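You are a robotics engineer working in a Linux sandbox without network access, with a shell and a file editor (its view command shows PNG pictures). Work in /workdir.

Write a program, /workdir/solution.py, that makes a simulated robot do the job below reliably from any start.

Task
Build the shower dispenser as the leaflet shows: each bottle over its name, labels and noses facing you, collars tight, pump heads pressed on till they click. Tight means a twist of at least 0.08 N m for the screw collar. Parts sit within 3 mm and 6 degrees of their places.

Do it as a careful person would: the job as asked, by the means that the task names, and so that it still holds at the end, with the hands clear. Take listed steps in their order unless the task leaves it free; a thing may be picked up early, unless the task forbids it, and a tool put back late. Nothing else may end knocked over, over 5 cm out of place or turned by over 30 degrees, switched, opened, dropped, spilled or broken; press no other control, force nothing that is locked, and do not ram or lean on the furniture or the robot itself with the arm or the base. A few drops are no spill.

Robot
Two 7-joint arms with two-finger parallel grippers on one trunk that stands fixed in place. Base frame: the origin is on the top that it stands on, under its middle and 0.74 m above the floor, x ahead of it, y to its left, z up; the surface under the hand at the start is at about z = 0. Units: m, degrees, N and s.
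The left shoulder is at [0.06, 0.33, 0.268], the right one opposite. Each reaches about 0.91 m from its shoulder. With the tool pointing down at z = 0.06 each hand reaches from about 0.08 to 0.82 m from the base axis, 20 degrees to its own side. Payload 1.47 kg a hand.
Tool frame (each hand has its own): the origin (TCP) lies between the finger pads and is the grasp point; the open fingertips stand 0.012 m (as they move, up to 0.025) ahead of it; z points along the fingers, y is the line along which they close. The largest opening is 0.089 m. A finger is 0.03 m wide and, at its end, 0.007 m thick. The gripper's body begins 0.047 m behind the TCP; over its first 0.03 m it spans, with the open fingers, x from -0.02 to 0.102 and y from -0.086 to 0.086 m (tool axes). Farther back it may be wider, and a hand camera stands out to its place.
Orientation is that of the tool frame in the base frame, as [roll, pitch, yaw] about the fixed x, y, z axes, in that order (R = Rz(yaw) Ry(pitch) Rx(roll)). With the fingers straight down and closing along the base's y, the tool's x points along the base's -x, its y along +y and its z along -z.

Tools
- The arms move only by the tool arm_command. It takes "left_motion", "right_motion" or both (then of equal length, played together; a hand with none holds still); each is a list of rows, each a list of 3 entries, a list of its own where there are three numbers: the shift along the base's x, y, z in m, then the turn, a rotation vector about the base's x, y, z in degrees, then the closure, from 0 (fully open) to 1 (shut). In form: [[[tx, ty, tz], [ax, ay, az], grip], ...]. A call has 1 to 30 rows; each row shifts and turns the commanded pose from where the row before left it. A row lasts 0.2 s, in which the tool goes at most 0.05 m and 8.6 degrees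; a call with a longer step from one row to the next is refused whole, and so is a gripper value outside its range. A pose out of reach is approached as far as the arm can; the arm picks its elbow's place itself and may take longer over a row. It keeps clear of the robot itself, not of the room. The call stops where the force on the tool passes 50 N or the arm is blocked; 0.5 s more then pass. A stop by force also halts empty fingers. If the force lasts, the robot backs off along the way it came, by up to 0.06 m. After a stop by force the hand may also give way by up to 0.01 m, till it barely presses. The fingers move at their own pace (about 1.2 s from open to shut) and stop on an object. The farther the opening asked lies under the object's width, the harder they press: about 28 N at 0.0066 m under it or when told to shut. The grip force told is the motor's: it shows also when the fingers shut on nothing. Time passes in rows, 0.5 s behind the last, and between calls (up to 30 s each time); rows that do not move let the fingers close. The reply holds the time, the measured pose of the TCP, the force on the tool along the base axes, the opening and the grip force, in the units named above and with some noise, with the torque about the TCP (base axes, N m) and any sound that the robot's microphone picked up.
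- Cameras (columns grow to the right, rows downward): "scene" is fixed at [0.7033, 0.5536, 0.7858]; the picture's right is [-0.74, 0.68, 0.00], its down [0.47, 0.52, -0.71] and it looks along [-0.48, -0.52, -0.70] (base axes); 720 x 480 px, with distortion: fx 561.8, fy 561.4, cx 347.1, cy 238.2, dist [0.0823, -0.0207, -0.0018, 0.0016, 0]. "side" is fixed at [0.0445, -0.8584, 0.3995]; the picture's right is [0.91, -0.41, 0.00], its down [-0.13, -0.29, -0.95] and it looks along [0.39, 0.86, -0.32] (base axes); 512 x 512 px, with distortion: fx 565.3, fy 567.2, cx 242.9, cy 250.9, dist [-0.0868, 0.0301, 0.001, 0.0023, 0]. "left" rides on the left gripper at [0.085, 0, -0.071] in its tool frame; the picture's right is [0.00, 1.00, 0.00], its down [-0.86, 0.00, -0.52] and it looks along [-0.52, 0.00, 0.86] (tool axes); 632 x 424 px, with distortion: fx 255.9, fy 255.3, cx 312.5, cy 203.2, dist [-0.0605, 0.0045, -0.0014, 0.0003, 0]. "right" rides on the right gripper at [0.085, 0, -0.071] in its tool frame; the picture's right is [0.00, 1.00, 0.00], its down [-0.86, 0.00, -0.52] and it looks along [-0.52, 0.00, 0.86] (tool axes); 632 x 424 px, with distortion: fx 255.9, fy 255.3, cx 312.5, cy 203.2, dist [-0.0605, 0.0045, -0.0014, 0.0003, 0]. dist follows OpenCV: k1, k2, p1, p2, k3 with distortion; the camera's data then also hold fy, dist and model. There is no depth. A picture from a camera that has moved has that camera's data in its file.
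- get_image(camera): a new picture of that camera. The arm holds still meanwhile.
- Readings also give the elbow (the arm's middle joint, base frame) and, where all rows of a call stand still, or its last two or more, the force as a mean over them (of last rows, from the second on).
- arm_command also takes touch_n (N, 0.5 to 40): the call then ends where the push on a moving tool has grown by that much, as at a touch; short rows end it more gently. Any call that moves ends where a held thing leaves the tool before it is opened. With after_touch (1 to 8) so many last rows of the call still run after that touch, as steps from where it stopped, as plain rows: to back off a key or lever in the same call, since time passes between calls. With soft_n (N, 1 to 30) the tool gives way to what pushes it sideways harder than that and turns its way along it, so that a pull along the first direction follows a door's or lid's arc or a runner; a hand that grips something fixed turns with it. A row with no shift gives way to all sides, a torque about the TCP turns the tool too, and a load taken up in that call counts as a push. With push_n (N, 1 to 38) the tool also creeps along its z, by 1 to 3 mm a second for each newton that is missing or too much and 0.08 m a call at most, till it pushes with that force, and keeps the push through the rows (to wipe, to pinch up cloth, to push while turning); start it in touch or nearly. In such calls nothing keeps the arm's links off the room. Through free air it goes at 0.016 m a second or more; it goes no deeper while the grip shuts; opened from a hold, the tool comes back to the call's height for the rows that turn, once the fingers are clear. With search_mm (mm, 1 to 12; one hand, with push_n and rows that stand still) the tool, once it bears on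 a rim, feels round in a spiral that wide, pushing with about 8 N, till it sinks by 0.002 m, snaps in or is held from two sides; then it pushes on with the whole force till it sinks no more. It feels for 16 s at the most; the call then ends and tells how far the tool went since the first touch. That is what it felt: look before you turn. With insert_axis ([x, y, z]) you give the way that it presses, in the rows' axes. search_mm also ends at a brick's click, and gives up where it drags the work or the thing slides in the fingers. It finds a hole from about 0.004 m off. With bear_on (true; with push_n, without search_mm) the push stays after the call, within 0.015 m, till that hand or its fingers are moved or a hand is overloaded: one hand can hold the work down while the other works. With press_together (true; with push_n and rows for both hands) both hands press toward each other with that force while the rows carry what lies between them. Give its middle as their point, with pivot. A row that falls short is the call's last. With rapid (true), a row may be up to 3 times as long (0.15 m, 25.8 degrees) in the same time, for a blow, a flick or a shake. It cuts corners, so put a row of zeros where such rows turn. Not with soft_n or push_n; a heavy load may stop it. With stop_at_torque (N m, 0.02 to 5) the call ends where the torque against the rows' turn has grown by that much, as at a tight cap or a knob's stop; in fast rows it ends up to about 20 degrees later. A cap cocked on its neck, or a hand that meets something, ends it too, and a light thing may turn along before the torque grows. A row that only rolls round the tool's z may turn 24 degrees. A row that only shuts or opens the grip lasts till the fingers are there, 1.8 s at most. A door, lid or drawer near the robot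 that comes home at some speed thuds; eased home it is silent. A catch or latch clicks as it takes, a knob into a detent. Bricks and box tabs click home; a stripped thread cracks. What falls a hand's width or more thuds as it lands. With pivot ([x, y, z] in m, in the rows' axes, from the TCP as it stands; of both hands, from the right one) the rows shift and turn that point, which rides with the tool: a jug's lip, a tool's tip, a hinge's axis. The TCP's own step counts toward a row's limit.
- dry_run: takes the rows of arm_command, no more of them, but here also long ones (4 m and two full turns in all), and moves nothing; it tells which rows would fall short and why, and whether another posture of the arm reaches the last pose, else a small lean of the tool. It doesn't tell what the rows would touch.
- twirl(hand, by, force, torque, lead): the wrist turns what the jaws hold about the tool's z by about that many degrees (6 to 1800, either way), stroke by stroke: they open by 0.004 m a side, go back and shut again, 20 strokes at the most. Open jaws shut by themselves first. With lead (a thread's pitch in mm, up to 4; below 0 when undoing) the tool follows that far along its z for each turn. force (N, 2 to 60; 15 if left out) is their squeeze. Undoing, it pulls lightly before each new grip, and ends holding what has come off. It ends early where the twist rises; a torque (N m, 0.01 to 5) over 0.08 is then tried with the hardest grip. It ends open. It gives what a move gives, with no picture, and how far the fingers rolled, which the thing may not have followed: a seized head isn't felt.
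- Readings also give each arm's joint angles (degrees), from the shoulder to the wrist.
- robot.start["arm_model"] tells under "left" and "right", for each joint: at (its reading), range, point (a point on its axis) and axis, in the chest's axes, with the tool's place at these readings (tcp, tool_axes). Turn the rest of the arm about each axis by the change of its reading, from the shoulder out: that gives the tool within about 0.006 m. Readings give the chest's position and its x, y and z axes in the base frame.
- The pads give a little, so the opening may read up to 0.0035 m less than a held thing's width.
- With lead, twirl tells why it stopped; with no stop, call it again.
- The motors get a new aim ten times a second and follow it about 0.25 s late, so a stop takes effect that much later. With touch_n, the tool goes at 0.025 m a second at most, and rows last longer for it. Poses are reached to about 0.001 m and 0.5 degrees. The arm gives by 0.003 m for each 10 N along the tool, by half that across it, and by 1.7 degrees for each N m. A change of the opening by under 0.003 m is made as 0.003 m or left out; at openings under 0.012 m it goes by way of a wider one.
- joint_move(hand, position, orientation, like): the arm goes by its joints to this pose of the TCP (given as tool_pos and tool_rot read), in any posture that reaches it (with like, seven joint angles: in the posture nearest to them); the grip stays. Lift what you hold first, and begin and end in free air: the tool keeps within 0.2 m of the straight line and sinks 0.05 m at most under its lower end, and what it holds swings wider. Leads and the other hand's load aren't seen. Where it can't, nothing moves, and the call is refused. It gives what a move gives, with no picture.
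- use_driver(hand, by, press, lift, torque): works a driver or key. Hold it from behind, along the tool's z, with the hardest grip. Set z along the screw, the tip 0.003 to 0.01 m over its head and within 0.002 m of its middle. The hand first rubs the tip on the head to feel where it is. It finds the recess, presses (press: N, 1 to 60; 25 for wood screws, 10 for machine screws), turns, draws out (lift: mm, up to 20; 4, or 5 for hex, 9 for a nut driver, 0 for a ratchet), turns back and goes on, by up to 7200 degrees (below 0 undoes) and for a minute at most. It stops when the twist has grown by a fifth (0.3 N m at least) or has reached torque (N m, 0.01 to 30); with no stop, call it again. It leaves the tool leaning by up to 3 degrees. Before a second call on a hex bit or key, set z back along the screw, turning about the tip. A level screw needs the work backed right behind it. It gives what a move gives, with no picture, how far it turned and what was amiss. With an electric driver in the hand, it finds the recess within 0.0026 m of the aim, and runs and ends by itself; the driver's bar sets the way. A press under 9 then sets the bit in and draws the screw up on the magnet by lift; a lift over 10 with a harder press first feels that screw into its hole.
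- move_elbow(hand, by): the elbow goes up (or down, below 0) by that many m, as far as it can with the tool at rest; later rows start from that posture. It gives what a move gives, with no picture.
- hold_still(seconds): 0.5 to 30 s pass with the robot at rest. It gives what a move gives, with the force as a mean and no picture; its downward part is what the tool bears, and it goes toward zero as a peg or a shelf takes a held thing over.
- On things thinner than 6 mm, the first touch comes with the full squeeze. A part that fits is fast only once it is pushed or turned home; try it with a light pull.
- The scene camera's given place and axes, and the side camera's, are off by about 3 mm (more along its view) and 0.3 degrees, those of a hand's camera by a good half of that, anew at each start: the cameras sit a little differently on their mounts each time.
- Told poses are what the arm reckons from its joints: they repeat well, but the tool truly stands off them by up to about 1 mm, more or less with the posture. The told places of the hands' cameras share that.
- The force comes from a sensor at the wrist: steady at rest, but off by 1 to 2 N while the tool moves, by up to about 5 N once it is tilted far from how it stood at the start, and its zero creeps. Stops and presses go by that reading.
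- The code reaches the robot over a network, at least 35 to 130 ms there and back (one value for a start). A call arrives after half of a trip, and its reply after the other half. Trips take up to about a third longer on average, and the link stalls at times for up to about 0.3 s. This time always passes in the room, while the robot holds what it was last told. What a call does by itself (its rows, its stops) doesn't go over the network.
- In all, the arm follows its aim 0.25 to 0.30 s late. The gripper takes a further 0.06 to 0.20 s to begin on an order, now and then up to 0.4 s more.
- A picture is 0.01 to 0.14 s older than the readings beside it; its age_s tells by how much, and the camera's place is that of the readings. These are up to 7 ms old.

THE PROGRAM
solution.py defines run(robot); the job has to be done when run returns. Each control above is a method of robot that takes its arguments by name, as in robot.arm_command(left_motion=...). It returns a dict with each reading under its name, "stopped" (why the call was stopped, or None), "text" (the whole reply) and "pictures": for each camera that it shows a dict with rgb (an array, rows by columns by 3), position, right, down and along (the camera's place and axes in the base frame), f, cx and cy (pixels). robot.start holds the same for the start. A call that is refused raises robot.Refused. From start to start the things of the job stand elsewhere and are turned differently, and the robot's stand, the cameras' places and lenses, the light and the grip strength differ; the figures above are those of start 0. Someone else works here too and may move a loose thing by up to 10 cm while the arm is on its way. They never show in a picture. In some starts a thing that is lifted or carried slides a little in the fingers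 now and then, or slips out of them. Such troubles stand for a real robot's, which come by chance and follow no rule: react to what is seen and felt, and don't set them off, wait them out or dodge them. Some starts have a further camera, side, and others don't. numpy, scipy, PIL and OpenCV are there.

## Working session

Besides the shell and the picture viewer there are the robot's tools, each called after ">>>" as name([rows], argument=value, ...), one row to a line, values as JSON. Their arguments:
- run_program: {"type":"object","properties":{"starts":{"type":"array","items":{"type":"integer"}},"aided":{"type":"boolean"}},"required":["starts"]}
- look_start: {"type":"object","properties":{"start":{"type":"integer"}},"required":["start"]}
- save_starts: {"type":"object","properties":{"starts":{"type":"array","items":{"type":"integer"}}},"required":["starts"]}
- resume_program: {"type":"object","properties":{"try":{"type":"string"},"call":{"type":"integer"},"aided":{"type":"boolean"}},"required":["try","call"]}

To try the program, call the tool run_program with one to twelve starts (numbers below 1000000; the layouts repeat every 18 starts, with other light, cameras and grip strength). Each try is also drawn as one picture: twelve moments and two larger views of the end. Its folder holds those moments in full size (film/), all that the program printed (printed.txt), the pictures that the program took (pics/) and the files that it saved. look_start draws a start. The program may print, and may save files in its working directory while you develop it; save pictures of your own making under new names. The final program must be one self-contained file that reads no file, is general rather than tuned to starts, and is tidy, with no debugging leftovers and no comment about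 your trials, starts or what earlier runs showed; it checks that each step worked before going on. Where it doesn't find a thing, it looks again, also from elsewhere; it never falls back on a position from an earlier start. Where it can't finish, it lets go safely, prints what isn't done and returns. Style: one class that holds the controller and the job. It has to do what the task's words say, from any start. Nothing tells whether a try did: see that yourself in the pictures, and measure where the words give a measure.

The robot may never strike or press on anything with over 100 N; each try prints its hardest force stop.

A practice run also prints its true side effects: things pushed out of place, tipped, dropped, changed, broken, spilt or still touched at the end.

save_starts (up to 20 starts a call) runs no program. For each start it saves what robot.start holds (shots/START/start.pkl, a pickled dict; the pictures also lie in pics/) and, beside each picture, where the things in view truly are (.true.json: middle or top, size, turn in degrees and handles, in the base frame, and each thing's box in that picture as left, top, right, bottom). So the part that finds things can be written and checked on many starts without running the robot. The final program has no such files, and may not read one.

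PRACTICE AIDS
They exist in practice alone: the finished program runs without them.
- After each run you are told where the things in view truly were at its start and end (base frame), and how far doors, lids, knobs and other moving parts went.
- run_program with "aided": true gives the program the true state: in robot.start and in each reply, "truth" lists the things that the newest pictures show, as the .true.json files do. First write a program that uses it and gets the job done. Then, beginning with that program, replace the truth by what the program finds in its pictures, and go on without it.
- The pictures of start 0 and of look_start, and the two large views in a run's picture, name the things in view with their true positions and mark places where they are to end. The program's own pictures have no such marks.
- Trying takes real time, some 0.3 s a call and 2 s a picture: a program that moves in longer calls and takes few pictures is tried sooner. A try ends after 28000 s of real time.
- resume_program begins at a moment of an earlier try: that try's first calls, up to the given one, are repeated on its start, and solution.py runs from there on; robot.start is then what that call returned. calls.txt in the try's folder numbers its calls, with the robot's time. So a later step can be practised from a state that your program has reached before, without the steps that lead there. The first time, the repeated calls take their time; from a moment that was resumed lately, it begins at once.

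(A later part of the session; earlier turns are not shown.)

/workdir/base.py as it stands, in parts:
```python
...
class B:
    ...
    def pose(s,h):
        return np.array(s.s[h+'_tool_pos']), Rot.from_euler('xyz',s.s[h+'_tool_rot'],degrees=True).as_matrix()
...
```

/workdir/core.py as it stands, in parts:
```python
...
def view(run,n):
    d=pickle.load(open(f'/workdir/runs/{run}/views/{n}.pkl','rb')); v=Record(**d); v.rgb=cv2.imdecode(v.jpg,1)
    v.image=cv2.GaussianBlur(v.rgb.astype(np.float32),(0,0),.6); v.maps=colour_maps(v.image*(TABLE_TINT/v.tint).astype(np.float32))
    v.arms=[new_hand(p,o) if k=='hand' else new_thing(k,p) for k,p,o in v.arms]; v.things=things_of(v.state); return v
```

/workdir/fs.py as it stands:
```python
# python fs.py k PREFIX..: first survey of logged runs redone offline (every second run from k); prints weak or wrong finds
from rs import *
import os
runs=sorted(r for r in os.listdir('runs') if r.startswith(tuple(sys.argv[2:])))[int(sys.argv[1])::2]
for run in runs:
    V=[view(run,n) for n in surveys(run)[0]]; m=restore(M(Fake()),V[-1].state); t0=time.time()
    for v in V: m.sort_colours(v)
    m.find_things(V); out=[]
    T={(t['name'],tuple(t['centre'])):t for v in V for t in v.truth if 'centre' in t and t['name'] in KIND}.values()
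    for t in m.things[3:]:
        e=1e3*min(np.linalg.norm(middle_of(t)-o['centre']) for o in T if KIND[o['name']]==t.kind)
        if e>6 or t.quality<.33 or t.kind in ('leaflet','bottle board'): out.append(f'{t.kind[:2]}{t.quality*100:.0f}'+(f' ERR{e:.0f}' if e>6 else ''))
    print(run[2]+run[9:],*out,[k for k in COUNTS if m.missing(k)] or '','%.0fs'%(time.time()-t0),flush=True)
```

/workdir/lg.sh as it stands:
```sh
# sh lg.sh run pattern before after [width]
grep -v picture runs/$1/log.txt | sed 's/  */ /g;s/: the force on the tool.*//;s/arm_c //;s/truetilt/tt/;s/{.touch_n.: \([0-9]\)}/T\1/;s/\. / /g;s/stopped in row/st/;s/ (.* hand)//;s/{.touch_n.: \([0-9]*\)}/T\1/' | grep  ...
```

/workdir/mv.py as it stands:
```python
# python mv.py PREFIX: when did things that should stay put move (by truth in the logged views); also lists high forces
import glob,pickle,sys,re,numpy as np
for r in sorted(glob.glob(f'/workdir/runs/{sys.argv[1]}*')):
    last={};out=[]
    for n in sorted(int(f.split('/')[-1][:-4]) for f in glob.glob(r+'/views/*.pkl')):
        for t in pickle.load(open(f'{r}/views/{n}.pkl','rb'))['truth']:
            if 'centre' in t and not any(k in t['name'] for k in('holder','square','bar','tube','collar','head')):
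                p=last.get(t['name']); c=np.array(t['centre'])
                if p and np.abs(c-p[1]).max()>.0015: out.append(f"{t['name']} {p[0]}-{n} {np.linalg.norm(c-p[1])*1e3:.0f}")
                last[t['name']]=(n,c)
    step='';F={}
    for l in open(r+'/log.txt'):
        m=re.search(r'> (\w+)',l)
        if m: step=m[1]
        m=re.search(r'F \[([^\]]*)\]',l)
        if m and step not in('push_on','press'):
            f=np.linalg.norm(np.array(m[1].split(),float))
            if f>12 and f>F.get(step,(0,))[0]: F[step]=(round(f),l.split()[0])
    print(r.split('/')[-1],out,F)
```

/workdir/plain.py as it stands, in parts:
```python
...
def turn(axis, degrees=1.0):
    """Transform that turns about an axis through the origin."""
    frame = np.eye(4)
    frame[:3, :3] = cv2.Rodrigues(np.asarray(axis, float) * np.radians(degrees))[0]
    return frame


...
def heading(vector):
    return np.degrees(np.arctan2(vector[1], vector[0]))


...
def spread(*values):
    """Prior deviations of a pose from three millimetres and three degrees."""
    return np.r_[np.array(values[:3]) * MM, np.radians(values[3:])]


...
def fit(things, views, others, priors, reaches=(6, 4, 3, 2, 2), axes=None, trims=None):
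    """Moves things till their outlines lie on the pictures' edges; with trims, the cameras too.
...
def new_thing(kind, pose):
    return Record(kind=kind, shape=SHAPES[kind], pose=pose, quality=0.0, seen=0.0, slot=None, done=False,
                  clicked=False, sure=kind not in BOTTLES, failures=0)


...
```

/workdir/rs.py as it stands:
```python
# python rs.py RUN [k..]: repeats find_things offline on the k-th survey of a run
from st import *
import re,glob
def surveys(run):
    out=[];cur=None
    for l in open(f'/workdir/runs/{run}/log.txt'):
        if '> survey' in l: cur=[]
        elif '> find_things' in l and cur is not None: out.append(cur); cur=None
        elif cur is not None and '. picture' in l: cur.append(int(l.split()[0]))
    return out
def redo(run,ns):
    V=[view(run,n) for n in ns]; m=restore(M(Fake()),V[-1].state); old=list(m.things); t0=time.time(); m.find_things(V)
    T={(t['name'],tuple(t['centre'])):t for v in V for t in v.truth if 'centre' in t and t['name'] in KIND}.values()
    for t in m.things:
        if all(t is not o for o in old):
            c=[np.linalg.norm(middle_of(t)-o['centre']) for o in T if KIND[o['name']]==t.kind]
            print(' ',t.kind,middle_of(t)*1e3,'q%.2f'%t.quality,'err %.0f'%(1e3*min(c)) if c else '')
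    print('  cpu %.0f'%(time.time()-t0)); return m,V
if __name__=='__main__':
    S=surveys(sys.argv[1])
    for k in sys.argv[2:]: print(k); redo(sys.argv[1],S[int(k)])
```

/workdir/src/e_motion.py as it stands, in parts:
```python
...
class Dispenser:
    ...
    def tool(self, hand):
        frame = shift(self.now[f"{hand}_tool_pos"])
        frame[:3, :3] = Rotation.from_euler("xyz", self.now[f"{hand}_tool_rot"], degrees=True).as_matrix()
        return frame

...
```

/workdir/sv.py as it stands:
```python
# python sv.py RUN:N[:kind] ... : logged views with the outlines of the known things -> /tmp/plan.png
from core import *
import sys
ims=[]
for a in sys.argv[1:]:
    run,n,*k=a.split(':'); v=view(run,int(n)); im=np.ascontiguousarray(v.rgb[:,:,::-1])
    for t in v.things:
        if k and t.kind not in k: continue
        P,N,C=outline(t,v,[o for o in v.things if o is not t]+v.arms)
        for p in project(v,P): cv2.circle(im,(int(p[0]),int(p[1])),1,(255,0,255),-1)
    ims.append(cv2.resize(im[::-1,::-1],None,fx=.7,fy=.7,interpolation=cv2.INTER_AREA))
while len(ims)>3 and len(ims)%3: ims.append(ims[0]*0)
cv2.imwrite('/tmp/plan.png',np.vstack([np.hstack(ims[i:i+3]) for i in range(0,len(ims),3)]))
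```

>>> run_program(starts=[56,57,51,76,77,78,80,82,83,84,86,89], aided=true)

```text
start 56: the program ran to its end; ended at 1516 s after 659 calls; force stops 0; side effects: none; picture: runs/018_start56/film.png
truly, at the start (base frame, m): slate holder middle [0.262, -0.01, 0.068], turned -42.0 degrees; square green bottle middle [0.394, 0.261, 0.068], turned -129.0 degrees; square cream bottle middle [0.278, 0.205, 0.076], turned -22.0 degrees; square brown bottle middle [0.289, 0.315, 0.076], turned -84.0 degrees; locking bar middle [0.204, 0.306, 0.02], turned -84.0 degrees; dip-tube pump middle [0.34, -0.225, 0.088], turned -90.0 degrees; dip-tube pump middle [0.34, -0.28, 0.088], turned -90.0 degrees; dip-tube pump middle [0.34, -0.335, 0.088], turned -90.0 degrees; screw collar middle [0.27, -0.225, 0.019], turned -90.0 degrees; pump head middle [0.191, -0.221, 0.019], turned -73.0 degrees; screw collar middle [0.27, -0.28, 0.019], turned -90.0 degrees; pump head middle [0.202, -0.28, 0.019], turned -90.0 degrees; screw collar middle [0.264, -0.356, 0.019], turned -112.0 degrees; pump head middle [0.202, -0.335, 0.019], turned -90.0 degrees; dispenser leaflet middle [0.519, -0.052, 0.133], turned -90.0 degrees; pump board middle [0.27, -0.28, 0.065], turned -90.0 degrees
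truly, at the end (base frame, m): slate holder middle [0.317, 0.004, 0.068], turned -90.0 degrees; square green bottle middle [0.318, 0.069, 0.082], turned -90.0 degrees; square cream bottle middle [0.318, 0.005, 0.082], turned -90.0 degrees; square brown bottle middle [0.317, -0.062, 0.082], turned -90.0 degrees; locking bar middle [0.318, 0.004, 0.125], turned 90.0 degrees; dip-tube pump middle [0.318, 0.068, 0.107], turned 19.0 degrees; dip-tube pump middle [0.318, 0.004, 0.107], turned 18.0 degrees; dip-tube pump middle [0.317, -0.062, 0.107], turned 13.0 degrees; screw collar middle [0.318, 0.069, 0.143], turned -42.0 degrees; pump head middle [0.303, 0.068, 0.184], turned -90.0 degrees; screw collar middle [0.317, -0.062, 0.143], turned -75.0 degrees; pump head middle [0.303, 0.004, 0.184], turned -90.0 degrees; screw collar middle [0.318, 0.005, 0.143], turned -14.0 degrees; pump head middle [0.301, -0.066, 0.184], turned -74.0 degrees; bottle board middle [0.249, 0.311, 0.008], turned -84.0 degrees; pump board middle [0.269, -0.278, 0.065], turned -91.0 degrees
The dispenser is built.

start 57: the program ran to its end; ended at 1569 s after 662 calls; force stops 0; side effects: none; picture: runs/018_start57/film.png
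truly, at the start (base frame, m): slate holder middle [0.253, 0.003, 0.068], turned -85.0 degrees; square green bottle middle [0.291, 0.3, 0.076], turned -23.0 degrees; square cream bottle middle [0.286, 0.379, 0.076], turned 149.0 degrees; square brown bottle middle [0.393, 0.349, 0.068], turned 125.0 degrees; locking bar middle [0.215, 0.29, 0.02], turned -90.0 degrees; dip-tube pump middle [0.34, -0.225, 0.088], turned -90.0 degrees; dip-tube pump middle [0.34, -0.28, 0.088], turned -90.0 degrees; dip-tube pump middle [0.34, -0.335, 0.088], turned -90.0 degrees; screw collar middle [0.266, -0.179, 0.017], turned -151.0 degrees; pump head middle [0.202, -0.225, 0.019], turned -90.0 degrees; screw collar middle [0.27, -0.28, 0.019], turned -90.0 degrees; pump head middle [0.202, -0.28, 0.019], turned -90.0 degrees; screw collar middle [0.281, -0.334, 0.019], turned 57.0 degrees; pump head middle [0.177, -0.362, 0.019], turned -99.0 degrees; dispenser leaflet middle [0.506, -0.012, 0.133], turned -93.0 degrees; yellow t-shirt middle [0.506, -0.441, 0.031], its own corners (two of the hem, then the upper outer ends) [[0.474, -0.453, 0.009], [0.5, -0.46, 0.001], [0.564, -0.528, 0.001], [0.479, -0.342, 0.002]], the middle of its top edge [0.55, -0.425, 0.002], 22% lying open
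truly, at the end (base frame, m): slate holder middle [0.295, 0.017, 0.068], turned -90.0 degrees; square green bottle middle [0.296, 0.084, 0.082], turned -89.0 degrees; square cream bottle middle [0.296, 0.018, 0.082], turned -90.0 degrees; square brown bottle middle [0.296, -0.048, 0.082], turned -90.0 degrees; locking bar middle [0.295, 0.018, 0.125], turned 90.0 degrees; dip-tube pump middle [0.296, 0.083, 0.107], turned -3.0 degrees; dip-tube pump middle [0.296, 0.017, 0.107], turned -9.0 degrees; dip-tube pump middle [0.296, -0.049, 0.107], turned -3.0 degrees; screw collar middle [0.296, -0.048, 0.143], turned -167.0 degrees; pump head middle [0.28, 0.083, 0.184], turned -90.0 degrees; screw collar middle [0.296, 0.084, 0.143], turned 101.0 degrees; pump head middle [0.28, -0.049, 0.184], turned -91.0 degrees; screw collar middle [0.296, 0.018, 0.143], turned 157.0 degrees; pump head middle [0.28, 0.017, 0.184], turned -90.0 degrees; pump board middle [0.27, -0.28, 0.065], turned -90.0 degrees
The dispenser is built.

start 51: the program ran to its end; ended at 1084 s after 487 calls; force stops 0; side effects: none; picture: runs/018_start51/film.png
truly, at the start (base frame, m): slate holder middle [0.242, 0.046, 0.068], turned -89.0 degrees; square green bottle middle [0.379, 0.314, 0.068], turned 17.0 degrees; square cream bottle middle [0.385, 0.402, 0.068], turned 48.0 degrees; square brown bottle middle [0.326, 0.218, 0.076], turned 90.0 degrees; locking bar middle [0.215, 0.34, 0.02], turned -90.0 degrees; dip-tube pump middle [0.34, -0.175, 0.088], turned -90.0 degrees; dip-tube pump middle [0.34, -0.23, 0.088], turned -90.0 degrees; dip-tube pump middle [0.34, -0.285, 0.088], turned -90.0 degrees; screw collar middle [0.294, -0.142, 0.019],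 turned 157.0 degrees; pump head middle [0.201, -0.139, 0.019], turned -145.0 degrees; screw collar middle [0.376, -0.329, 0.016], turned 94.0 degrees; pump head middle [0.363, -0.125, 0.011], turned -98.0 degrees; screw collar middle [0.208, -0.253, 0.019], turned -102.0 degrees; pump head middle [0.228, -0.308, 0.019], turned -171.0 degrees; dispenser leaflet middle [0.511, 0.027, 0.133], turned -91.0 degrees; pump board middle [0.27, -0.23, 0.065], turned -90.0 degrees
truly, at the end (base frame, m): slate holder middle [0.304, 0.061, 0.068], turned -90.0 degrees; square green bottle middle [0.305, 0.127, 0.082], turned -90.0 degrees; square cream bottle middle [0.304, 0.062, 0.082], turned -90.0 degrees; square brown bottle middle [0.084, 0.064, 0.023], turned 169.0 degrees; locking bar middle [0.215, 0.34, 0.02], turned -90.0 degrees; dip-tube pump middle [0.34, -0.175, 0.088], turned -90.0 degrees; dip-tube pump middle [0.34, -0.23, 0.088], turned -90.0 degrees; dip-tube pump middle [0.34, -0.285, 0.088], turned -90.0 degrees; screw collar middle [0.294, -0.142, 0.019], turned 157.0 degrees; pump head middle [0.201, -0.139, 0.019], turned -145.0 degrees; screw collar middle [0.376, -0.329, 0.016], turned 94.0 degrees; pump head middle [0.363, -0.125, 0.011], turned -98.0 degrees; screw collar middle [0.208, -0.253, 0.019], turned -102.0 degrees; pump head middle [0.228, -0.308, 0.019], turned -171.0 degrees; bottle board middle [0.26, 0.34, 0.008], turned -90.0 degrees
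Trouble: the holder isn't where it was.
Trouble: there is no way to grip a green or cream or brown.
Trouble: there is no way to grip a green or cream or brown.
Trouble: there is no way to grip a green or cream or brown.
Trouble: there is no way to grip a green or cream or brown.
Trouble: there is no way to grip a green or cream or brown.
Trouble: there is no way to grip a green or cream or brown.
Trouble: there is no way to grip a green or cream or brown.
Trouble: there is no way to grip a green or cream or brown.
Not fitted: bottle, bar, pump, pump, pump, collar, collar, collar, head, head, head.

start 76: the program ran to its end; ended at 1134 s after 529 calls; force stops 0; side effects: ds collar0 is still touched; picture: runs/018_start76/film.png
truly, at the start (base frame, m): slate holder middle [0.371, -0.07, 0.068], turned -77.0 degrees; square green bottle middle [0.377, 0.132, 0.076], turned 77.0 degrees; square cream bottle middle [0.457, 0.287, 0.023], turned -27.0 degrees; square brown bottle middle [0.442, 0.214, 0.068], turned 10.0 degrees; locking bar middle [0.265, 0.24, 0.02], turned -90.0 degrees; dip-tube pump middle [0.39, -0.275, 0.088], turned -90.0 degrees; dip-tube pump middle [0.39, -0.33, 0.088], turned -90.0 degrees; dip-tube pump middle [0.39, -0.385, 0.088], turned -90.0 degrees; screw collar middle [0.338, -0.245, 0.019], turned 77.0 degrees; pump head middle [0.265, -0.17, 0.011], turned 6.0 degrees; screw collar middle [0.32, -0.33, 0.019], turned -90.0 degrees; pump head middle [0.245, -0.351, 0.019], turned -117.0 degrees; screw collar middle [0.262, -0.436, 0.016], turned 163.0 degrees; pump head middle [0.17, -0.23, 0.011], turned -5.0 degrees; dispenser leaflet middle [0.571, -0.078, 0.133], turned -91.0 degrees; pump board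 middle [0.32, -0.33, 0.065], turned -90.0 degrees
truly, at the end (base frame, m): slate holder middle [0.371, -0.053, 0.068], turned -90.0 degrees; square green bottle middle [0.372, 0.013, 0.082], turned -90.0 degrees; square cream bottle middle [0.371, -0.053, 0.082], turned -90.0 degrees; square brown bottle middle [0.371, -0.119, 0.082], turned -90.0 degrees; locking bar middle [0.371, -0.054, 0.125], turned 90.0 degrees; dip-tube pump middle [0.372, 0.012, 0.107], turned -20.0 degrees; dip-tube pump middle [0.372, -0.053, 0.107], turned 49.0 degrees; dip-tube pump middle [0.372, -0.119, 0.107], turned -134.0 degrees; screw collar middle [0.192, -0.563, 0.366], turned -135.0 degrees; pump head middle [0.265, -0.17, 0.011], turned 6.0 degrees; screw collar middle [0.32, -0.33, 0.019], turned -90.0 degrees; pump head middle [0.245, -0.351, 0.019], turned -117.0 degrees; screw collar middle [0.262, -0.436, 0.016], turned 163.0 degrees; pump head middle [0.17, -0.23, 0.011], turned -5.0 degrees; pump board middle [0.32, -0.33, 0.065], turned -90.0 degrees
Trouble: a collar doesn't go into its place.
Trouble: there is no room to set the collar down.
Trouble: there is no room to set the collar down.
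Trouble: there is no room to set the collar down.
Trouble: there is no room to set the collar down.
Trouble: there is no room to set the collar down.
Trouble: there is no room to set the collar down.
Trouble: there is no room to set the collar down.
Trouble: there is no room to set the collar down.
Not fitted: collar, collar, collar, head, head, head.

start 77: the program ran to its end; ended at 1615 s after 663 calls; force stops 0; side effects: none; picture: runs/018_start77/film.png
truly, at the start (base frame, m): slate holder middle [0.281, -0.005, 0.068], turned 29.0 degrees; square green bottle middle [0.441, 0.278, 0.068], turned 21.0 degrees; square cream bottle middle [0.351, 0.411, 0.076], turned -90.0 degrees; square brown bottle middle [0.441, 0.423, 0.068], turned -17.0 degrees; locking bar middle [0.265, 0.326, 0.02], turned -90.0 degrees; dip-tube pump middle [0.39, -0.175, 0.088], turned -90.0 degrees; dip-tube pump middle [0.39, -0.23, 0.088], turned -90.0 degrees; dip-tube pump middle [0.39, -0.285, 0.088], turned -90.0 degrees; screw collar middle [0.32, -0.175, 0.019], turned -90.0 degrees; pump head middle [0.252, -0.175, 0.019], turned -90.0 degrees; screw collar middle [0.32, -0.23, 0.019], turned -90.0 degrees; pump head middle [0.252, -0.23, 0.019], turned -90.0 degrees; screw collar middle [0.334, -0.303, 0.019], turned 140.0 degrees; pump head middle [0.199, -0.337, 0.009], turned -98.0 degrees; dispenser leaflet middle [0.552, -0.035, 0.133], turned -85.0 degrees; pump board middle [0.32, -0.23, 0.065], turned -90.0 degrees
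truly, at the end (base frame, m): slate holder middle [0.31, 0.042, 0.068], turned -91.0 degrees; square green bottle middle [0.312, 0.109, 0.082], turned -91.0 degrees; square cream bottle middle [0.31, 0.043, 0.082], turned -91.0 degrees; square brown bottle middle [0.309, -0.024, 0.082], turned -91.0 degrees; locking bar middle [0.31, 0.043, 0.125], turned -91.0 degrees; dip-tube pump middle [0.311, 0.108, 0.107], turned -176.0 degrees; dip-tube pump middle [0.31, 0.042, 0.107], turned 2.0 degrees; dip-tube pump middle [0.309, -0.024, 0.107], turned -162.0 degrees; screw collar middle [0.312, 0.109, 0.143], turned -90.0 degrees; pump head middle [0.295, 0.108, 0.184], turned -89.0 degrees; screw collar middle [0.31, 0.043, 0.143], turned -95.0 degrees; pump head middle [0.294, 0.043, 0.184], turned -91.0 degrees; screw collar middle [0.309, -0.024, 0.143], turned -179.0 degrees; pump head middle [0.294, -0.024, 0.184], turned -91.0 degrees; bottle board middle [0.31, 0.326, 0.008], turned -90.0 degrees
The dispenser is built.

start 78: the program ran to its end; ended at 665 s after 317 calls; force stops 0; side effects: ds bottle brown is still touched; picture: runs/018_start78/film.png
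truly, at the start (base frame, m): slate holder middle [0.348, -0.059, 0.068], turned -11.0 degrees; square green bottle middle [0.382, 0.271, 0.076], turned -178.0 degrees; square cream bottle middle [0.483, 0.326, 0.068], turned 161.0 degrees; square brown bottle middle [0.514, 0.222, 0.023], turned -96.0 degrees; locking bar middle [0.315, 0.24, 0.02], turned -90.0 degrees; dip-tube pump middle [0.44, -0.275, 0.088], turned -90.0 degrees; dip-tube pump middle [0.44, -0.33, 0.088], turned -90.0 degrees; dip-tube pump middle [0.44, -0.385, 0.088], turned -90.0 degrees; screw collar middle [0.325, -0.224, 0.016], turned 40.0 degrees; pump head middle [0.302, -0.275, 0.019], turned -90.0 degrees; screw collar middle [0.37, -0.33, 0.019], turned -90.0 degrees; pump head middle [0.242, -0.33, 0.008], turned -99.0 degrees; screw collar middle [0.392, -0.432, 0.017], turned 128.0 degrees; pump head middle [0.289, -0.395, 0.019], turned -177.0 degrees; dispenser leaflet middle [0.609, -0.076, 0.133], turned -92.0 degrees; pump board middle [0.37, -0.33, 0.065], turned -90.0 degrees
truly, at the end (base frame, m): slate holder middle [0.4, -0.045, 0.068], turned -90.0 degrees; square green bottle middle [0.401, 0.021, 0.082], turned -90.0 degrees; square cream bottle middle [0.4, -0.044, 0.082], turned -90.0 degrees; square brown bottle middle [0.183, 0.547, 0.347], turned -30.0 degrees; locking bar middle [0.315, 0.24, 0.02], turned -90.0 degrees; dip-tube pump middle [0.44, -0.275, 0.088], turned -90.0 degrees; dip-tube pump middle [0.44, -0.33, 0.088], turned -90.0 degrees; dip-tube pump middle [0.44, -0.385, 0.088], turned -90.0 degrees; screw collar middle [0.325, -0.224, 0.016], turned 40.0 degrees; pump head middle [0.302, -0.275, 0.019], turned -90.0 degrees; screw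 collar middle [0.37, -0.33, 0.019], turned -90.0 degrees; pump head middle [0.261, -0.536, 0.008], turned -100.0 degrees; screw collar middle [0.392, -0.432, 0.017], turned 128.0 degrees; pump head middle [0.289, -0.395, 0.019], turned -177.0 degrees
Trouble: there is no room to set the brown down.
Trouble: there is no room to set the brown down.
Trouble: there is no room to set the brown down.
Trouble: there is no room to set the brown down.
Trouble: there is no room to set the brown down.
Trouble: there is no room to set the brown down.
Trouble: there is no room to set the brown down.
Trouble: there is no room to set the brown down.
Trouble: there is no room to set the brown down.
Not fitted: bottle, bar, pump, pump, pump, collar, collar, collar, head, head, head.

start 80: the program ran to its end; ended at 1342 s after 572 calls; force stops 0; side effects: none; picture: runs/018_start80/film.png
truly, at the start (base frame, m): slate holder middle [0.352, -0.039, 0.068], turned -153.0 degrees; square green bottle middle [0.495, 0.213, 0.068], turned 55.0 degrees; square cream bottle middle [0.368, 0.17, 0.076], turned -148.0 degrees; square brown bottle middle [0.489, 0.312, 0.068], turned 111.0 degrees; locking bar middle [0.3, 0.234, 0.02], turned -95.0 degrees; dip-tube pump middle [0.44, -0.275, 0.088], turned -90.0 degrees; dip-tube pump middle [0.44, -0.33, 0.088], turned -90.0 degrees; dip-tube pump middle [0.44, -0.385, 0.088], turned -90.0 degrees; screw collar middle [0.374, -0.259, 0.019], turned 93.0 degrees; pump head middle [0.302, -0.275, 0.019], turned -90.0 degrees; screw collar middle [0.37, -0.33, 0.019], turned -90.0 degrees; pump head middle [0.306, -0.344, 0.019], turned 73.0 degrees; screw collar middle [0.385, -0.422, 0.019], turned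 -118.0 degrees; pump head middle [0.31, -0.408, 0.02], turned 162.0 degrees; yellow t-shirt middle [0.606, -0.492, 0.031], its own corners (two of the hem, then the upper outer ends) [[0.574, -0.503, 0.009], [0.6, -0.51, 0.001], [0.664, -0.578, 0.001], [0.579, -0.392, 0.002]], the middle of its top edge [0.649, -0.475, 0.002], 22% lying open; pump board middle [0.37, -0.33, 0.065], turned -90.0 degrees
truly, at the end (base frame, m): slate holder middle [0.338, -0.053, 0.068], turned -90.0 degrees; square green bottle middle [0.338, 0.013, 0.082], turned -90.0 degrees; square cream bottle middle [0.338, -0.052, 0.082], turned -90.0 degrees; square brown bottle middle [0.338, -0.119, 0.082], turned -91.0 degrees; locking bar middle [0.338, -0.052, 0.125], turned 90.0 degrees; dip-tube pump middle [0.338, 0.013, 0.107], turned 159.0 degrees; dip-tube pump middle [0.338, -0.052, 0.107], turned 58.0 degrees; dip-tube pump middle [0.338, -0.119, 0.107], turned -60.0 degrees; screw collar middle [0.338, 0.013, 0.143], turned 50.0 degrees; pump head middle [0.322, 0.013, 0.184], turned -91.0 degrees; screw collar middle [0.338, -0.052, 0.143], turned -78.0 degrees; pump head middle [0.323, -0.052, 0.184], turned -90.0 degrees; screw collar middle [0.338, -0.119, 0.143], turned 91.0 degrees; pump head middle [0.322, -0.119, 0.184], turned -90.0 degrees; pump board middle [0.37, -0.33, 0.065], turned -90.0 degrees
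The dispenser is built.

start 82: the program ran to its end; ended at 1597 s after 706 calls; force stops 0; side effects: none; picture: runs/018_start82/film.png
truly, at the start (base frame, m): slate holder middle [0.29, -0.109, 0.068], turned -91.0 degrees; square green bottle middle [0.475, 0.165, 0.023], turned 119.0 degrees; square cream bottle middle [0.36, 0.267, 0.076], turned -92.0 degrees; square brown bottle middle [0.485, 0.234, 0.023], turned -69.0 degrees; locking bar middle [0.272, 0.185, 0.02], turned -92.0 degrees; dip-tube pump middle [0.39, -0.325, 0.088], turned -90.0 degrees; dip-tube pump middle [0.39, -0.38, 0.088], turned -90.0 degrees; dip-tube pump middle [0.39, -0.435, 0.088], turned -90.0 degrees; screw collar middle [0.326, -0.286, 0.019], turned -27.0 degrees; pump head middle [0.274, -0.289, 0.011], turned 5.0 degrees; screw collar middle [0.212, -0.322, 0.017], turned -107.0 degrees; pump head middle [0.252, -0.38, 0.019], turned -90.0 degrees; screw collar middle [0.315, -0.487, 0.016], turned 70.0 degrees; pump head middle [0.251, -0.451, 0.019], turned -93.0 degrees; dispenser leaflet middle [0.558, -0.125, 0.133], turned -90.0 degrees; bottle board middle [0.317, 0.184, 0.008], turned -92.0 degrees
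truly, at the end (base frame, m): slate holder middle [0.347, -0.094, 0.068], turned -90.0 degrees; square green bottle middle [0.348, -0.027, 0.082], turned -90.0 degrees; square cream bottle middle [0.347, -0.094, 0.082], turned -90.0 degrees; square brown bottle middle [0.348, -0.159, 0.082], turned -90.0 degrees; locking bar middle [0.348, -0.094, 0.125], turned 90.0 degrees; dip-tube pump middle [0.349, -0.027, 0.107], turned -118.0 degrees; dip-tube pump middle [0.347, -0.094, 0.107], turned -176.0 degrees; dip-tube pump middle [0.348, -0.159, 0.107], turned 151.0 degrees; screw collar middle [0.348, -0.027, 0.143], turned 121.0 degrees; pump head middle [0.333, -0.159, 0.184], turned -90.0 degrees; screw collar middle [0.348, -0.159, 0.143], turned 106.0 degrees; pump head middle [0.333, -0.028, 0.184], turned -89.0 degrees; screw collar middle [0.347, -0.094, 0.143], turned 166.0 degrees; pump head middle [0.331, -0.094, 0.184], turned -90.0 degrees; pump board middle [0.321, -0.385, 0.065], turned -89.0 degrees
Trouble: the right hand didn't get hold of a head.
The dispenser is built.

start 83: the program ran to its end; ended at 1410 s after 622 calls; force stops 0; side effects: none; picture: runs/018_start83/film.png
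truly, at the start (base frame, m): slate holder middle [0.235, 0.104, 0.068], turned -100.0 degrees; square green bottle middle [0.372, 0.194, 0.023], turned 158.0 degrees; square cream bottle middle [0.36, 0.421, 0.073], turned 135.0 degrees; square brown bottle middle [0.374, 0.34, 0.068], turned 165.0 degrees; locking bar middle [0.215, 0.39, 0.02], turned -90.0 degrees; dip-tube pump middle [0.34, -0.125, 0.088], turned -90.0 degrees; dip-tube pump middle [0.34, -0.18, 0.088], turned -90.0 degrees; dip-tube pump middle [0.34, -0.235, 0.088], turned -90.0 degrees; screw collar middle [0.291, -0.129, 0.019], turned -29.0 degrees; pump head middle [0.197, -0.077, 0.019], turned -144.0 degrees; pump head middle [0.149, -0.151, 0.011], turned -78.0 degrees; screw collar middle [0.272, -0.264, 0.019], turned 31.0 degrees; pump head middle [0.189, -0.265, 0.019], turned -41.0 degrees; pump board middle [0.27, -0.18, 0.065], turned -90.0 degrees; dispenser leaflet middle [0.513, 0.083, 0.133], turned -89.0 degrees; yellow t-shirt middle [0.506, -0.342, 0.031], its own corners (two of the hem, then the upper outer ends) [[0.474, -0.353, 0.009], [0.5, -0.36, 0.001], [0.564, -0.428, 0.001], [0.479, -0.242, 0.002]], the middle of its top edge [0.55, -0.325, 0.002], 22% lying open
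truly, at the end (base frame, m): slate holder middle [0.265, 0.104, 0.068], turned -91.0 degrees; square green bottle middle [0.266, 0.17, 0.082], turned -90.0 degrees; square cream bottle middle [0.265, 0.105, 0.082], turned -91.0 degrees; square brown bottle middle [0.264, 0.039, 0.082], turned -89.0 degrees; locking bar middle [0.265, 0.104, 0.125], turned -91.0 degrees; dip-tube pump middle [0.266, 0.169, 0.107], turned 162.0 degrees; dip-tube pump middle [0.264, 0.104, 0.107], turned 83.0 degrees; dip-tube pump middle [0.264, 0.038, 0.107], turned 5.0 degrees; screw collar middle [0.266, 0.17, 0.143], turned -31.0 degrees; pump head middle [0.25, 0.17, 0.184], turned -91.0 degrees; screw collar middle [0.264, 0.039, 0.143], turned -12.0 degrees; pump head middle [0.249, 0.104, 0.184], turned -90.0 degrees; screw collar middle [0.265, 0.105, 0.143], turned 124.0 degrees; pump head middle [0.249, 0.039, 0.184], turned -90.0 degrees; bottle board middle [0.26, 0.39, 0.008], turned -90.0 degrees
The dispenser is built.

start 84: the program ran to its end; ended at 1373 s after 580 calls; force stops 0; side effects: none; picture: runs/018_start84/film.png
truly, at the start (base frame, m): slate holder middle [0.354, -0.097, 0.068], turned 37.0 degrees; square green bottle middle [0.469, 0.083, 0.068], turned 176.0 degrees; square cream bottle middle [0.386, 0.256, 0.076], turned 16.0 degrees; square brown bottle middle [0.369, 0.159, 0.076], turned 96.0 degrees; locking bar middle [0.301, 0.18, 0.02], turned -86.0 degrees; dip-tube pump middle [0.44, -0.325, 0.088], turned -90.0 degrees; dip-tube pump middle [0.44, -0.38, 0.088], turned -90.0 degrees; dip-tube pump middle [0.44, -0.435, 0.088], turned -90.0 degrees; screw collar middle [0.366, -0.247, 0.011], turned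 91.0 degrees; pump head middle [0.375, -0.314, 0.019], turned -148.0 degrees; screw collar middle [0.37, -0.38, 0.019], turned -90.0 degrees; pump head middle [0.262, -0.313, 0.011], turned 177.0 degrees; screw collar middle [0.387, -0.464, 0.019], turned -58.0 degrees; pump head middle [0.301, -0.533, 0.011], turned -86.0 degrees; pump board middle [0.37, -0.38, 0.065], turned -90.0 degrees; dispenser leaflet middle [0.617, -0.121, 0.133], turned -89.0 degrees
truly, at the end (base frame, m): slate holder middle [0.218, -0.068, 0.068], turned -91.0 degrees; square green bottle middle [0.219, -0.002, 0.082], turned -90.0 degrees; square cream bottle middle [0.219, -0.067, 0.082], turned -91.0 degrees; square brown bottle middle [0.218, -0.134, 0.082], turned -90.0 degrees; locking bar middle [0.218, -0.068, 0.125], turned -90.0 degrees; dip-tube pump middle [0.22, -0.002, 0.107], turned 159.0 degrees; dip-tube pump middle [0.22, -0.067, 0.107], turned 101.0 degrees; dip-tube pump middle [0.217, -0.134, 0.107], turned -61.0 degrees; screw collar middle [0.219, -0.002, 0.143], turned 160.0 degrees; pump head middle [0.204, -0.067, 0.184], turned -90.0 degrees; screw collar middle [0.219, -0.067, 0.143], turned -133.0 degrees; pump head middle [0.204, -0.001, 0.184], turned -93.0 degrees; screw collar middle [0.218, -0.134, 0.143], turned -78.0 degrees; pump head middle [0.201, -0.134, 0.184], turned -91.0 degrees; pump board middle [0.37, -0.38, 0.065], turned -90.0 degrees
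The dispenser is built.

start 86: the program ran to its end; ended at 1804 s after 739 calls; force stops 0; side effects: none; picture: runs/018_start86/film.png
truly, at the start (base frame, m): slate holder middle [0.361, -0.016, 0.068], turned 172.0 degrees; square green bottle middle [0.507, 0.246, 0.062], turned 89.0 degrees; square cream bottle middle [0.49, 0.426, 0.068], turned -25.0 degrees; square brown bottle middle [0.507, 0.358, 0.023], turned 25.0 degrees; locking bar middle [0.313, 0.33, 0.02], turned -90.0 degrees; dip-tube pump middle [0.44, -0.175, 0.088], turned -90.0 degrees; dip-tube pump middle [0.44, -0.23, 0.088], turned -90.0 degrees; dip-tube pump middle [0.44, -0.285, 0.088], turned -90.0 degrees; screw collar middle [0.391, -0.157, 0.019], turned 19.0 degrees; pump head middle [0.302, -0.175, 0.019], turned -90.0 degrees; screw collar middle [0.37, -0.23, 0.019], turned -90.0 degrees; pump head middle [0.291, -0.23, 0.019], turned 19.0 degrees; screw collar middle [0.379, -0.29, 0.019], turned 100.0 degrees; pump head middle [0.303, -0.322, 0.019], turned 98.0 degrees; pump board middle [0.37, -0.23, 0.065], turned -90.0 degrees; dispenser leaflet middle [0.605, 0.04, 0.133], turned -90.0 degrees
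truly, at the end (base frame, m): slate holder middle [0.346, 0.06, 0.068], turned -89.0 degrees; square green bottle middle [0.346, 0.126, 0.082], turned -90.0 degrees; square cream bottle middle [0.346, 0.06, 0.082], turned -91.0 degrees; square brown bottle middle [0.347, -0.006, 0.082], turned -89.0 degrees; locking bar middle [0.346, 0.06, 0.125], turned -89.0 degrees; dip-tube pump middle [0.346, 0.126, 0.107], turned -24.0 degrees; dip-tube pump middle [0.345, 0.06, 0.107], turned 5.0 degrees; dip-tube pump middle [0.347, -0.005, 0.107], turned -12.0 degrees; screw collar middle [0.438, -0.19, 0.019], turned 19.0 degrees; pump head middle [0.303, -0.175, 0.019], turned -90.0 degrees; screw collar middle [0.346, 0.126, 0.143], turned -90.0 degrees; pump head middle [0.291, -0.23, 0.019], turned 19.0 degrees; screw collar middle [0.346, 0.06, 0.143], turned 144.0 degrees; pump head middle [0.304, -0.322, 0.019], turned 98.0 degrees
Trouble: the bar slipped out of the left hand.
Trouble: the right hand didn't get hold of a collar.
Trouble: there is no way to grip a collar.
Trouble: there is no way to grip a collar.
Trouble: there is no way to grip a collar.
Trouble: there is no way to grip a collar.
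Trouble: there is no way to grip a collar.
Trouble: there is no way to grip a collar.
Trouble: there is no way to grip a collar.
Trouble: there is no way to grip a collar.
Not fitted: collar, head, head, head.

start 89: the program ran to its end; ended at 1372 s after 592 calls; force stops 0; side effects: none; picture: runs/018_start89/film.png
truly, at the start (base frame, m): slate holder middle [0.376, -0.01, 0.068], turned -63.0 degrees; square green bottle middle [0.487, 0.312, 0.068], turned -93.0 degrees; square cream bottle middle [0.43, 0.197, 0.076], turned -50.0 degrees; square brown bottle middle [0.389, 0.314, 0.076], turned 119.0 degrees; locking bar middle [0.315, 0.29, 0.02], turned -90.0 degrees; dip-tube pump middle [0.44, -0.225, 0.088], turned -90.0 degrees; dip-tube pump middle [0.44, -0.28, 0.088], turned -90.0 degrees; dip-tube pump middle [0.44, -0.335, 0.088], turned -90.0 degrees; screw collar middle [0.37, -0.225, 0.019], turned -90.0 degrees; pump head middle [0.307, -0.192, 0.019], turned -103.0 degrees; screw collar middle [0.37, -0.28, 0.019], turned -90.0 degrees; pump head middle [0.281, -0.266, 0.019], turned 111.0 degrees; screw collar middle [0.381, -0.382, 0.017], turned -113.0 degrees; pump head middle [0.299, -0.431, 0.011], turned -87.0 degrees; pump board middle [0.37, -0.28, 0.065], turned -90.0 degrees; yellow t-shirt middle [0.606, -0.442, 0.031], its own corners (two of the hem, then the upper outer ends) [[0.574, -0.453, 0.009], [0.6, -0.46, 0.001], [0.664, -0.528, 0.001], [0.579, -0.342, 0.002]], the middle of its top edge [0.649, -0.425, 0.002], 22% lying open
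truly, at the end (base frame, m): slate holder middle [0.332, 0.004, 0.068], turned -90.0 degrees; square green bottle middle [0.332, 0.071, 0.082], turned -89.0 degrees; square cream bottle middle [0.332, 0.005, 0.082], turned -89.0 degrees; square brown bottle middle [0.333, -0.062, 0.082], turned -89.0 degrees; locking bar middle [0.333, 0.005, 0.125], turned -90.0 degrees; dip-tube pump middle [0.331, 0.071, 0.107], turned 165.0 degrees; dip-tube pump middle [0.333, 0.005, 0.107], turned -15.0 degrees; dip-tube pump middle [0.332, -0.062, 0.107], turned 73.0 degrees; screw collar middle [0.332, 0.071, 0.143], turned -90.0 degrees; pump head middle [0.316, 0.071, 0.184], turned -89.0 degrees; screw collar middle [0.332, 0.005, 0.143], turned -83.0 degrees; pump head middle [0.317, 0.005, 0.184], turned -89.0 degrees; screw collar middle [0.333, -0.062, 0.143], turned -18.0 degrees; pump head middle [0.316, -0.062, 0.184], turned -90.0 degrees
The dispenser is built.
```

```bash
cd /workdir
tail -42 runs/018_start56/log.txt | grep -v picture | sed 's/  */ /g;s/arm_c //;s/truetilt/tt/;s/\. / /g' | grep -v '^ [0-9]* [0-9]*  r p.* o 2[34].[0-9] $' | cut -c1-170; sh lg.sh 018_start51 '!! ' 12 0 150
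```

```text
 628 1478  r {'touch_n': 5} p [316.4 -62.1 224.3] F [0.1 0.2 0.9] o 23.0 
 629 1478 < check_load q0.40 d [-0.1 0 -0 ] [ 0 -0.1 0.8] head [301.7 -62 206.2] y-90.8 t0.4 q0.60 ERR [ 0.7 5 -1.8] dy-15.8 tt 2
 629 1478 < measure d [-0 0.7 -0 ] [-0 -0 -0.] q0.26 pump [317 -61.4 106.4] y15.0 t0.0 q0.47 ERR [-1 -0.4 -0.6] dy0.0 tt 0
 630 1479 > push_on right
 637 1488 < bear_down cpu0 False
 649 1502  r p [315.8 -61.6 198.9] F [ 1.8 1.3 22.9] o 23.0 heard: snap
 650 1504 < bear_down cpu0 True
 651 1504 < check_load q0.30 d [-0.5 0.1 -0.5] [-0 -0.2 0.2] head [301.2 -62 181.8] y-90.3 t0.3 q0.60 ERR [ 0.2 5 -2.2] dy-16.3 tt 2
 652 1505  r p [315.6 -62 199.2] F [0.2 0.4 0.5] o 33.9 
 653 1507  r p [315.6 -62.4 243.6] F [0.2 0.6 0.4] o 33.9 
 653 1507 > press head [301.7 -61.4 181.9] y-90.0 t0.0 q0.60
 653 1507 > aim_nose head [301.7 -61.4 181.9] y-90.0 t0.0 q0.60
 654 1508  joint r p [317 -61 286.6] F [0.1 0.4 0.6] o 33.9 
 655 1509  r p [317.2 -61.7 245.2] F [0.2 0.2 0.5] o 33.9 
 656 1510  r p [317 -61.9 245.2] F [0.1 0.2 0.6] o 40.0 
 657 1510 < measure d [-0.2 -0.5 -0.6] [ 0 0 -1.3] q0.30 head [301.5 -61.5 181.3] y-91.3 t0.0 q0.60 ERR [ 0.5 4.5 -2.7] dy-17.3 tt 1
 658 1512  r p [317 -61.8 330 ] F [-0.1 0.5 0.2] o 40.0 
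 659 1516  joint r p [ 190 -560.4 360.1] F [0.3 0.2 0.5] o 40.0 
 659 1516 END real 2572 cpu 274
 101 313 < measure d [-0.3 0.6 0.1] [-0 -0 -0.3] q0.51 brown [326.4 218.4 73.1] y90.1 t0.0 q0.61 ERR [ 0.4 0.4 -2.9] dy0.1 tt 0
 102 314  l p [327.2 218 165.5] F [-0.6 -0.2 0 ] o 70.0 
 103 321  l T5 p [326.8 217.7 105.1] F [-0.9 -0.4 -0.2] o 70.0 
 104 323  l p [327.2 217.6 106.4] F [-0.7 -0.7 0.1] o 46.0 
 105 324  l p [326.7 217.8 117.4] F [-0.5 -0.4 -1 ] o 46.0 
 105 324 > insert left
 106 326  l p [326.4 218.2 277.6] F [-0.6 -0.6 -0.4] o 46.0 
 107 331  joint l p [315.2 -18.5 285.6] F [-0.8 -0.1 -1.3] o 46.0 
 108 333  l p [315.2 -17.9 166 ] F [-0.5 -0.7 -0.9] o 46.0 
 109 333 < check_load q0.62 d [1.7 0.4 0 ] [0 0.8 0 ] brown [315.7 -17.8 132.7] y-90.4 t0.8 q0.61 ERR [ 0.7 -0.8 -2.3] dy-0.4 tt 0
 109 333 < measure d [0 0 0.] [0 0 0.] q0.05 holder [315.6 46.9 67.5] y-90.3 t0.0 q0.44 ERR [71.6 15.9 -0.5] dy-4.3 tt 0
 109 333 < measure d [0 0 0.] [0 0 0.] q0.05 holder [315.6 46.9 67.5] y-90.3 t0.0 q0.44 ERR [71.6 15.9 -0.5] dy-4.3 tt 0
 109 333 !! insert the holder isn't where it was
```

```bash
cd /workdir && grep '> take head\|check_load.*head' runs/018_start56/log.txt | tail -5 | head -3 | sed 's/  */ /g' | cut -c1-190; sh lg.sh 018_start51 '!! ' 0 12 150 | tail -12; grep '> set_down\|> take\|> slide\|adopt\|< study\|!!' runs/018_start51/log.txt | awk '$1>109' | sed 's/  */ /g;s/truetilt/tt/' | cut -c1-130 | head -14
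```

```text
 601 1430 < check_load q0.63 d [-0.3 0.2 -0.2] [-0. -0.1 -0.4] head [301.8 3.5 183. ] y-89.4 t0.3 q0.71 ERR [-1.2 -0.5 -1. ] dy0.6 truetilt 1
 616 1452 > take head [ 232.3 -490.8 10. ] y119.3 t0.0 q0.60 way(right fin=True open=0.048 cost=0.5 dir=[ 0. 0. -10.])
 626 1474 < check_load q0.36 d [ 0. -0.1 -0. ] [0.1 0.3 0.9] head [301.7 -62. 222.2] y-91.1 t0.3 q0.60 ERR [ 0.7 5. -1.8] dy-15.1 truetilt 1
 109 333 > set_down left
 110 339  l p [315 -18 245.9] F [-0.6 -0.6 -0.8] o 46.0 
 111 343  joint l p [350 150.7 399.6] F [-0.5 -0.9 -0.7] o 46.0 
 112 345  l p [378.1 150.4 439.5] F [-0.4 -0.7 -0.6] o 46.0 
 113 348  joint l p [179.3 64.8 181 ] F [-0.5 -0.5 -0.5] o 46.0 
 114 349  l p [179.8 64.3 140.4] F [-0.2 -0.7 -0.9] o 46.0 
 115 349 < check_load q0.51 d [ 0 -0 -0.8] [-0.1 0.2 -0 ] brown [180.3 64.7 107.8] y0.1 t0.3 q0.61 ERR [ 0.3 -0.3 -2.2] dy-0.9 tt 1
 116 350  l p [180.3 61.4 133.5] F [-2 4 15.7] o 46.0 
 117 351  l T4 p [179.8 62.7 133.4] F [-0.1 -0.9 0.1] o 46.0 st 2
 118 352  l T4 p [179.5 63 133.7] F [-0.2 -0.8 -0.3] o 46.0 st 3
 119 354  l p [179.5 63.1 133.6] F [-0.2 -0.2 -0.5] o 56.0 
 120 356  l p [178.2 63.7 203.7] F [-0.4 -0.7 -0.5] o 56.0 
 147 397 < adopt cpu0 holder [244.4 30.5 67.5] y-86.5 t0.0 q0.58 ERR [ 0.4 -0.5 -0.5] dy-0.5 tt 0 
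 147 397 < adopt cpu0 brown [85.6 64.3 22.1] y-100.8 t90.1 q0.68 ERR [ 1.6 0.3 -0.9] dy90.2 tt 90 
 155 439 < study cpu3 head [ 363.6 -124.7 10. ] y-98.4 t0.0 q0.67 ERR [ 0.6 0.3 -1. ] dy-0.4 tt 0 
 155 439 > slide_holder
 188 542 < study cpu2 head [ 363.5 -124.5 9.7] y-98.3 t0.0 q0.64 ERR [ 0.5 0.5 -1.3] dy-0.3 tt 0 
 197 573 < study cpu2 green [379.9 314.3 66.9] y17.9 t0.0 q0.55 ERR [ 0.9 0.3 -1.1] dy0.9 tt 0 
 197 573 > take green [379.9 314.3 66.9] y17.9 t0.0 q0.55 way(left fin=True open=0.070 cost=0.0 dir=[ 0. 0. -10.])
 231 635 < study cpu3 cream [385.9 402. 66.9] y47.7 t0.0 q0.37 ERR [ 0.9 0. -1.1] dy-0.3 tt 0 
 231 635 > take cream [385.9 402. 66.9] y47.7 t0.0 q0.37 way(left fin=True open=0.070 cost=0.0 dir=[ -0. 0. -10.])
 264 687 < study cpu2 brown [84.5 62.4 21.3] y-101.2 t89.4 q0.73 ERR [ 0.5 -1.6 -1.7] dy89.8 tt 90 
 264 687 !! do_step there is no way to grip a green or cream or brown
 296 742 < study cpu2 brown [84.8 62.5 21.4] y-101.5 t89.0 q0.71 ERR [ 0.8 -1.5 -1.6] dy89.5 tt 90 
 296 742 !! do_step there is no way to grip a green or cream or brown
 328 798 < study cpu2 brown [84.7 62.4 22.1] y78.7 t89.5 q0.73 ERR [ 0.7 -1.6 -0.9] dy-90.3 tt 90 
```

```bash
cd /workdir && grep '< study.*head\|< measure.* head' runs/018_start56/log.txt | tail -3 | head -2 | sed 's/  */ /g' | cut -c1-190;  sh lg.sh 018_start56 '^ 621 ' 0 3; cat > /tmp/b.py <<'EOF'
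from rs import *
for n in (626,657):
    v=view('018_start56',n); h=min((t for t in v.things if t.kind=='head'),key=lambda t:np.linalg.norm(t.pose[:3,3]-v.tool[:3,3])); o=[t for t in v.things if t is not h]
    for y in (0,10,-10,20,-20,30,-30):
        a=new_thing('head',h.pose@turn(Z,y)); q=fit([a],[v],o,[spread(.7,.7,1.5,.5,.5,8)],(10,7,5,3,2,2))[0]; print('%d:%.2f,%.0f'%(y,q,heading(a.pose[:3,0])),end=' ')
    print()
EOF
python /tmp/b.py; sh lg.sh 018_start76 '> take collar' 0 40 150 | grep -v ' r p \[' | cut -c1-160;  python sv.py 018_start56:626:head 018_start56:657:head
```

```text
 616 1452 < study cpu2 head [ 232.3 -490.8 10. ] y119.3 t0.0 q0.60 ERR [-0.7 0.2 -1. ] dy-0.7 truetilt 0 
 619 1460 < measure d [ 0.1 -0.5 0. ] [-0. 0. 0.1] q0.53 head [ 232.4 -491.3 10.1] y119.5 t0.0 q0.60 ERR [-0.6 -0.3 -0.9] dy-0.5 truetilt 0
 621 1468  r T5 p [ 219.4 -499 27.9] F [0.2 0.4 0.9] o 47.7 
 622 1469  r p [ 219.7 -499.2 28.1] F [0.2 0.3 1 ] o 23.7 
 623 1470  r p [ 219.2 -499.3 39.9] F [0.2 0.4 0.4] o 23.7 
 623 1470 > insert right
0:0.32,-91 10:0.59,-76 -10:0.28,-101 20:0.55,-76 -20:0.27,-112 30:0.31,-60 -30:0.29,-125 
0:0.30,-91 10:0.49,-74 -10:0.30,-101 20:0.52,-74 -20:0.29,-112 30:0.48,-74 -30:0.27,-122 
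 328 740 > take collar [ 338.1 -244.8 18.7] y17.1 t0.0 q0.43 way(right fin=True open=0.042 cost=4.8 dir=[ 2.4 -2.4 -9.4])
 332 756 < measure d [-0.1 -0.3 0 ] [0 0 0.] q0.41 collar [ 337.9 -245.1 18.7] y17.1 t0.0 q0.43 ERR [-0.1 -0.1 -0.3] dy0.0 tt 0
 334 763  r T5 p [ 332.6 -241.2 40 ] F [ 0.2 0.6 -0.3] o 41.6 
 335 764  r T5 p [ 333.2 -242.3 37.3] F [ 0.4 0.4 -0.5] o 41.6 
 336 765  r T5 p [ 332.6 -241.6 40.1] F [ 0.3 0.6 -0.4] o 41.6 
 338 768 > insert right
 342 773 < check_load q0.76 d [-1.8 0.1 -0.7] [-0 -2.5 0 ] collar [372 10.1 222.3] y44.9 t2.5 q0.43 ERR [ 3 0.1 -1.7] dy0.0 tt 4
 342 773 < measure d [-0 0.2 -0 ] [-0 -0 -0.] q0.56 pump [371.3 12.2 106.4] y-0.2 t0.0 q0.45 ERR [ 0.3 0.2 -0.6] dy0.0 tt 0
 344 776  r T5 p [365.4 11.6 226.2] F [ 0.4 0.3 -0.4] o 31.1 
 345 776 < check_load q0.76 d [-0.3 0.2 0.3] [-0 -1 0.] collar [371.8 11.8 205.6] y45.0 t0.7 q0.43 ERR [ 2.8 -0.2 -2.4] dy0.0 tt 1
 345 776 < measure d [-0 -0 -0.] [-0 -0 -0.] q0.55 pump [371.3 12.2 106.4] y-0.2 t0.0 q0.45 ERR [ 0.3 0.2 -0.6] dy0.0 tt 0
 347 784  r T5 p [365.4 12.4 176.7] F [ 0.6 0 -0.3] o 31.1 st 28
 348 785  r T5 p [365.2 12.4 176.6] F [ 0.5 0 -0.1] o 31.1 st 4
 349 802  r {'push_n': 9, 'search_mm': 4} p [367.3 14 175.9] F [-0.2 0.4 7.3] o 31.1 the right tool went since the first touch: [0.002, 0.0005, -0.000
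 351 805 < check_load q0.70 d [-0.7 -0 -3.6] [ 0.1 -1.7 -0 ] collar [372 12.4 204.8] y44.8 t2.1 q0.43 ERR [ 4 0.4 -2.2] dy0.0 tt 2
 351 805 < measure d [-0.6 0.2 -0 ] [-0 -0 0.] q0.54 pump [370.7 12.4 106.4] y-0.2 t0.0 q0.45 ERR [-0.3 0.4 -0.6] dy0.0 tt 0
 353 807  r T5 p [365.9 12.2 223.8] F [ 0.7 0.6 -0.3] o 31.1 
 354 807 < check_load q0.66 d [-0.1 0.2 -3.6] [ 0.1 -1.7 -0 ] collar [369.7 12.6 210.1] y44.7 t1.6 q0.43 ERR [ 4.7 -0.4 -2.9] dy0.0 tt 2
 354 807 < measure d [ 0.3 -0 0 ] [-0 0 0.] q0.54 pump [371 12.3 106.4] y-0.2 t0.0 q0.45 ERR [ 0 0.3 -0.6] dy0.0 tt 0
 356 810  r T5 p [366.9 11.9 220.8] F [ 0.4 0.6 -0.3] o 31.1 
 357 810 < check_load q0.83 d [ 0.1 -0.1 0 ] [ 0 -0.3 0 ] collar [370 12.1 206.9] y44.7 t0.2 q0.43 ERR [ 4 0.1 -3.1] dy0.0 tt 0
 357 810 < measure d [-0.3 0 -0 ] [-0 -0 -0.] q0.55 pump [370.8 12.4 106.4] y-0.2 t0.0 q0.45 ERR [-0.2 0.4 -0.6] dy0.0 tt 0
 359 816  r T5 p [368.3 12.7 173 ] F [ 0.4 -0.1 0 ] o 31.1 st 26
 360 818  r T5 p [368 12.3 172.9] F [ 0.3 -0.1 0.1] o 31.1 st 4
 361 835  r {'push_n': 9, 'search_mm': 4} p [370.3 13.6 172.9] F [-0.5 0.5 6.8] o 31.1 the right tool went since the first touch: [0.0014, 0.0008, -0.
```

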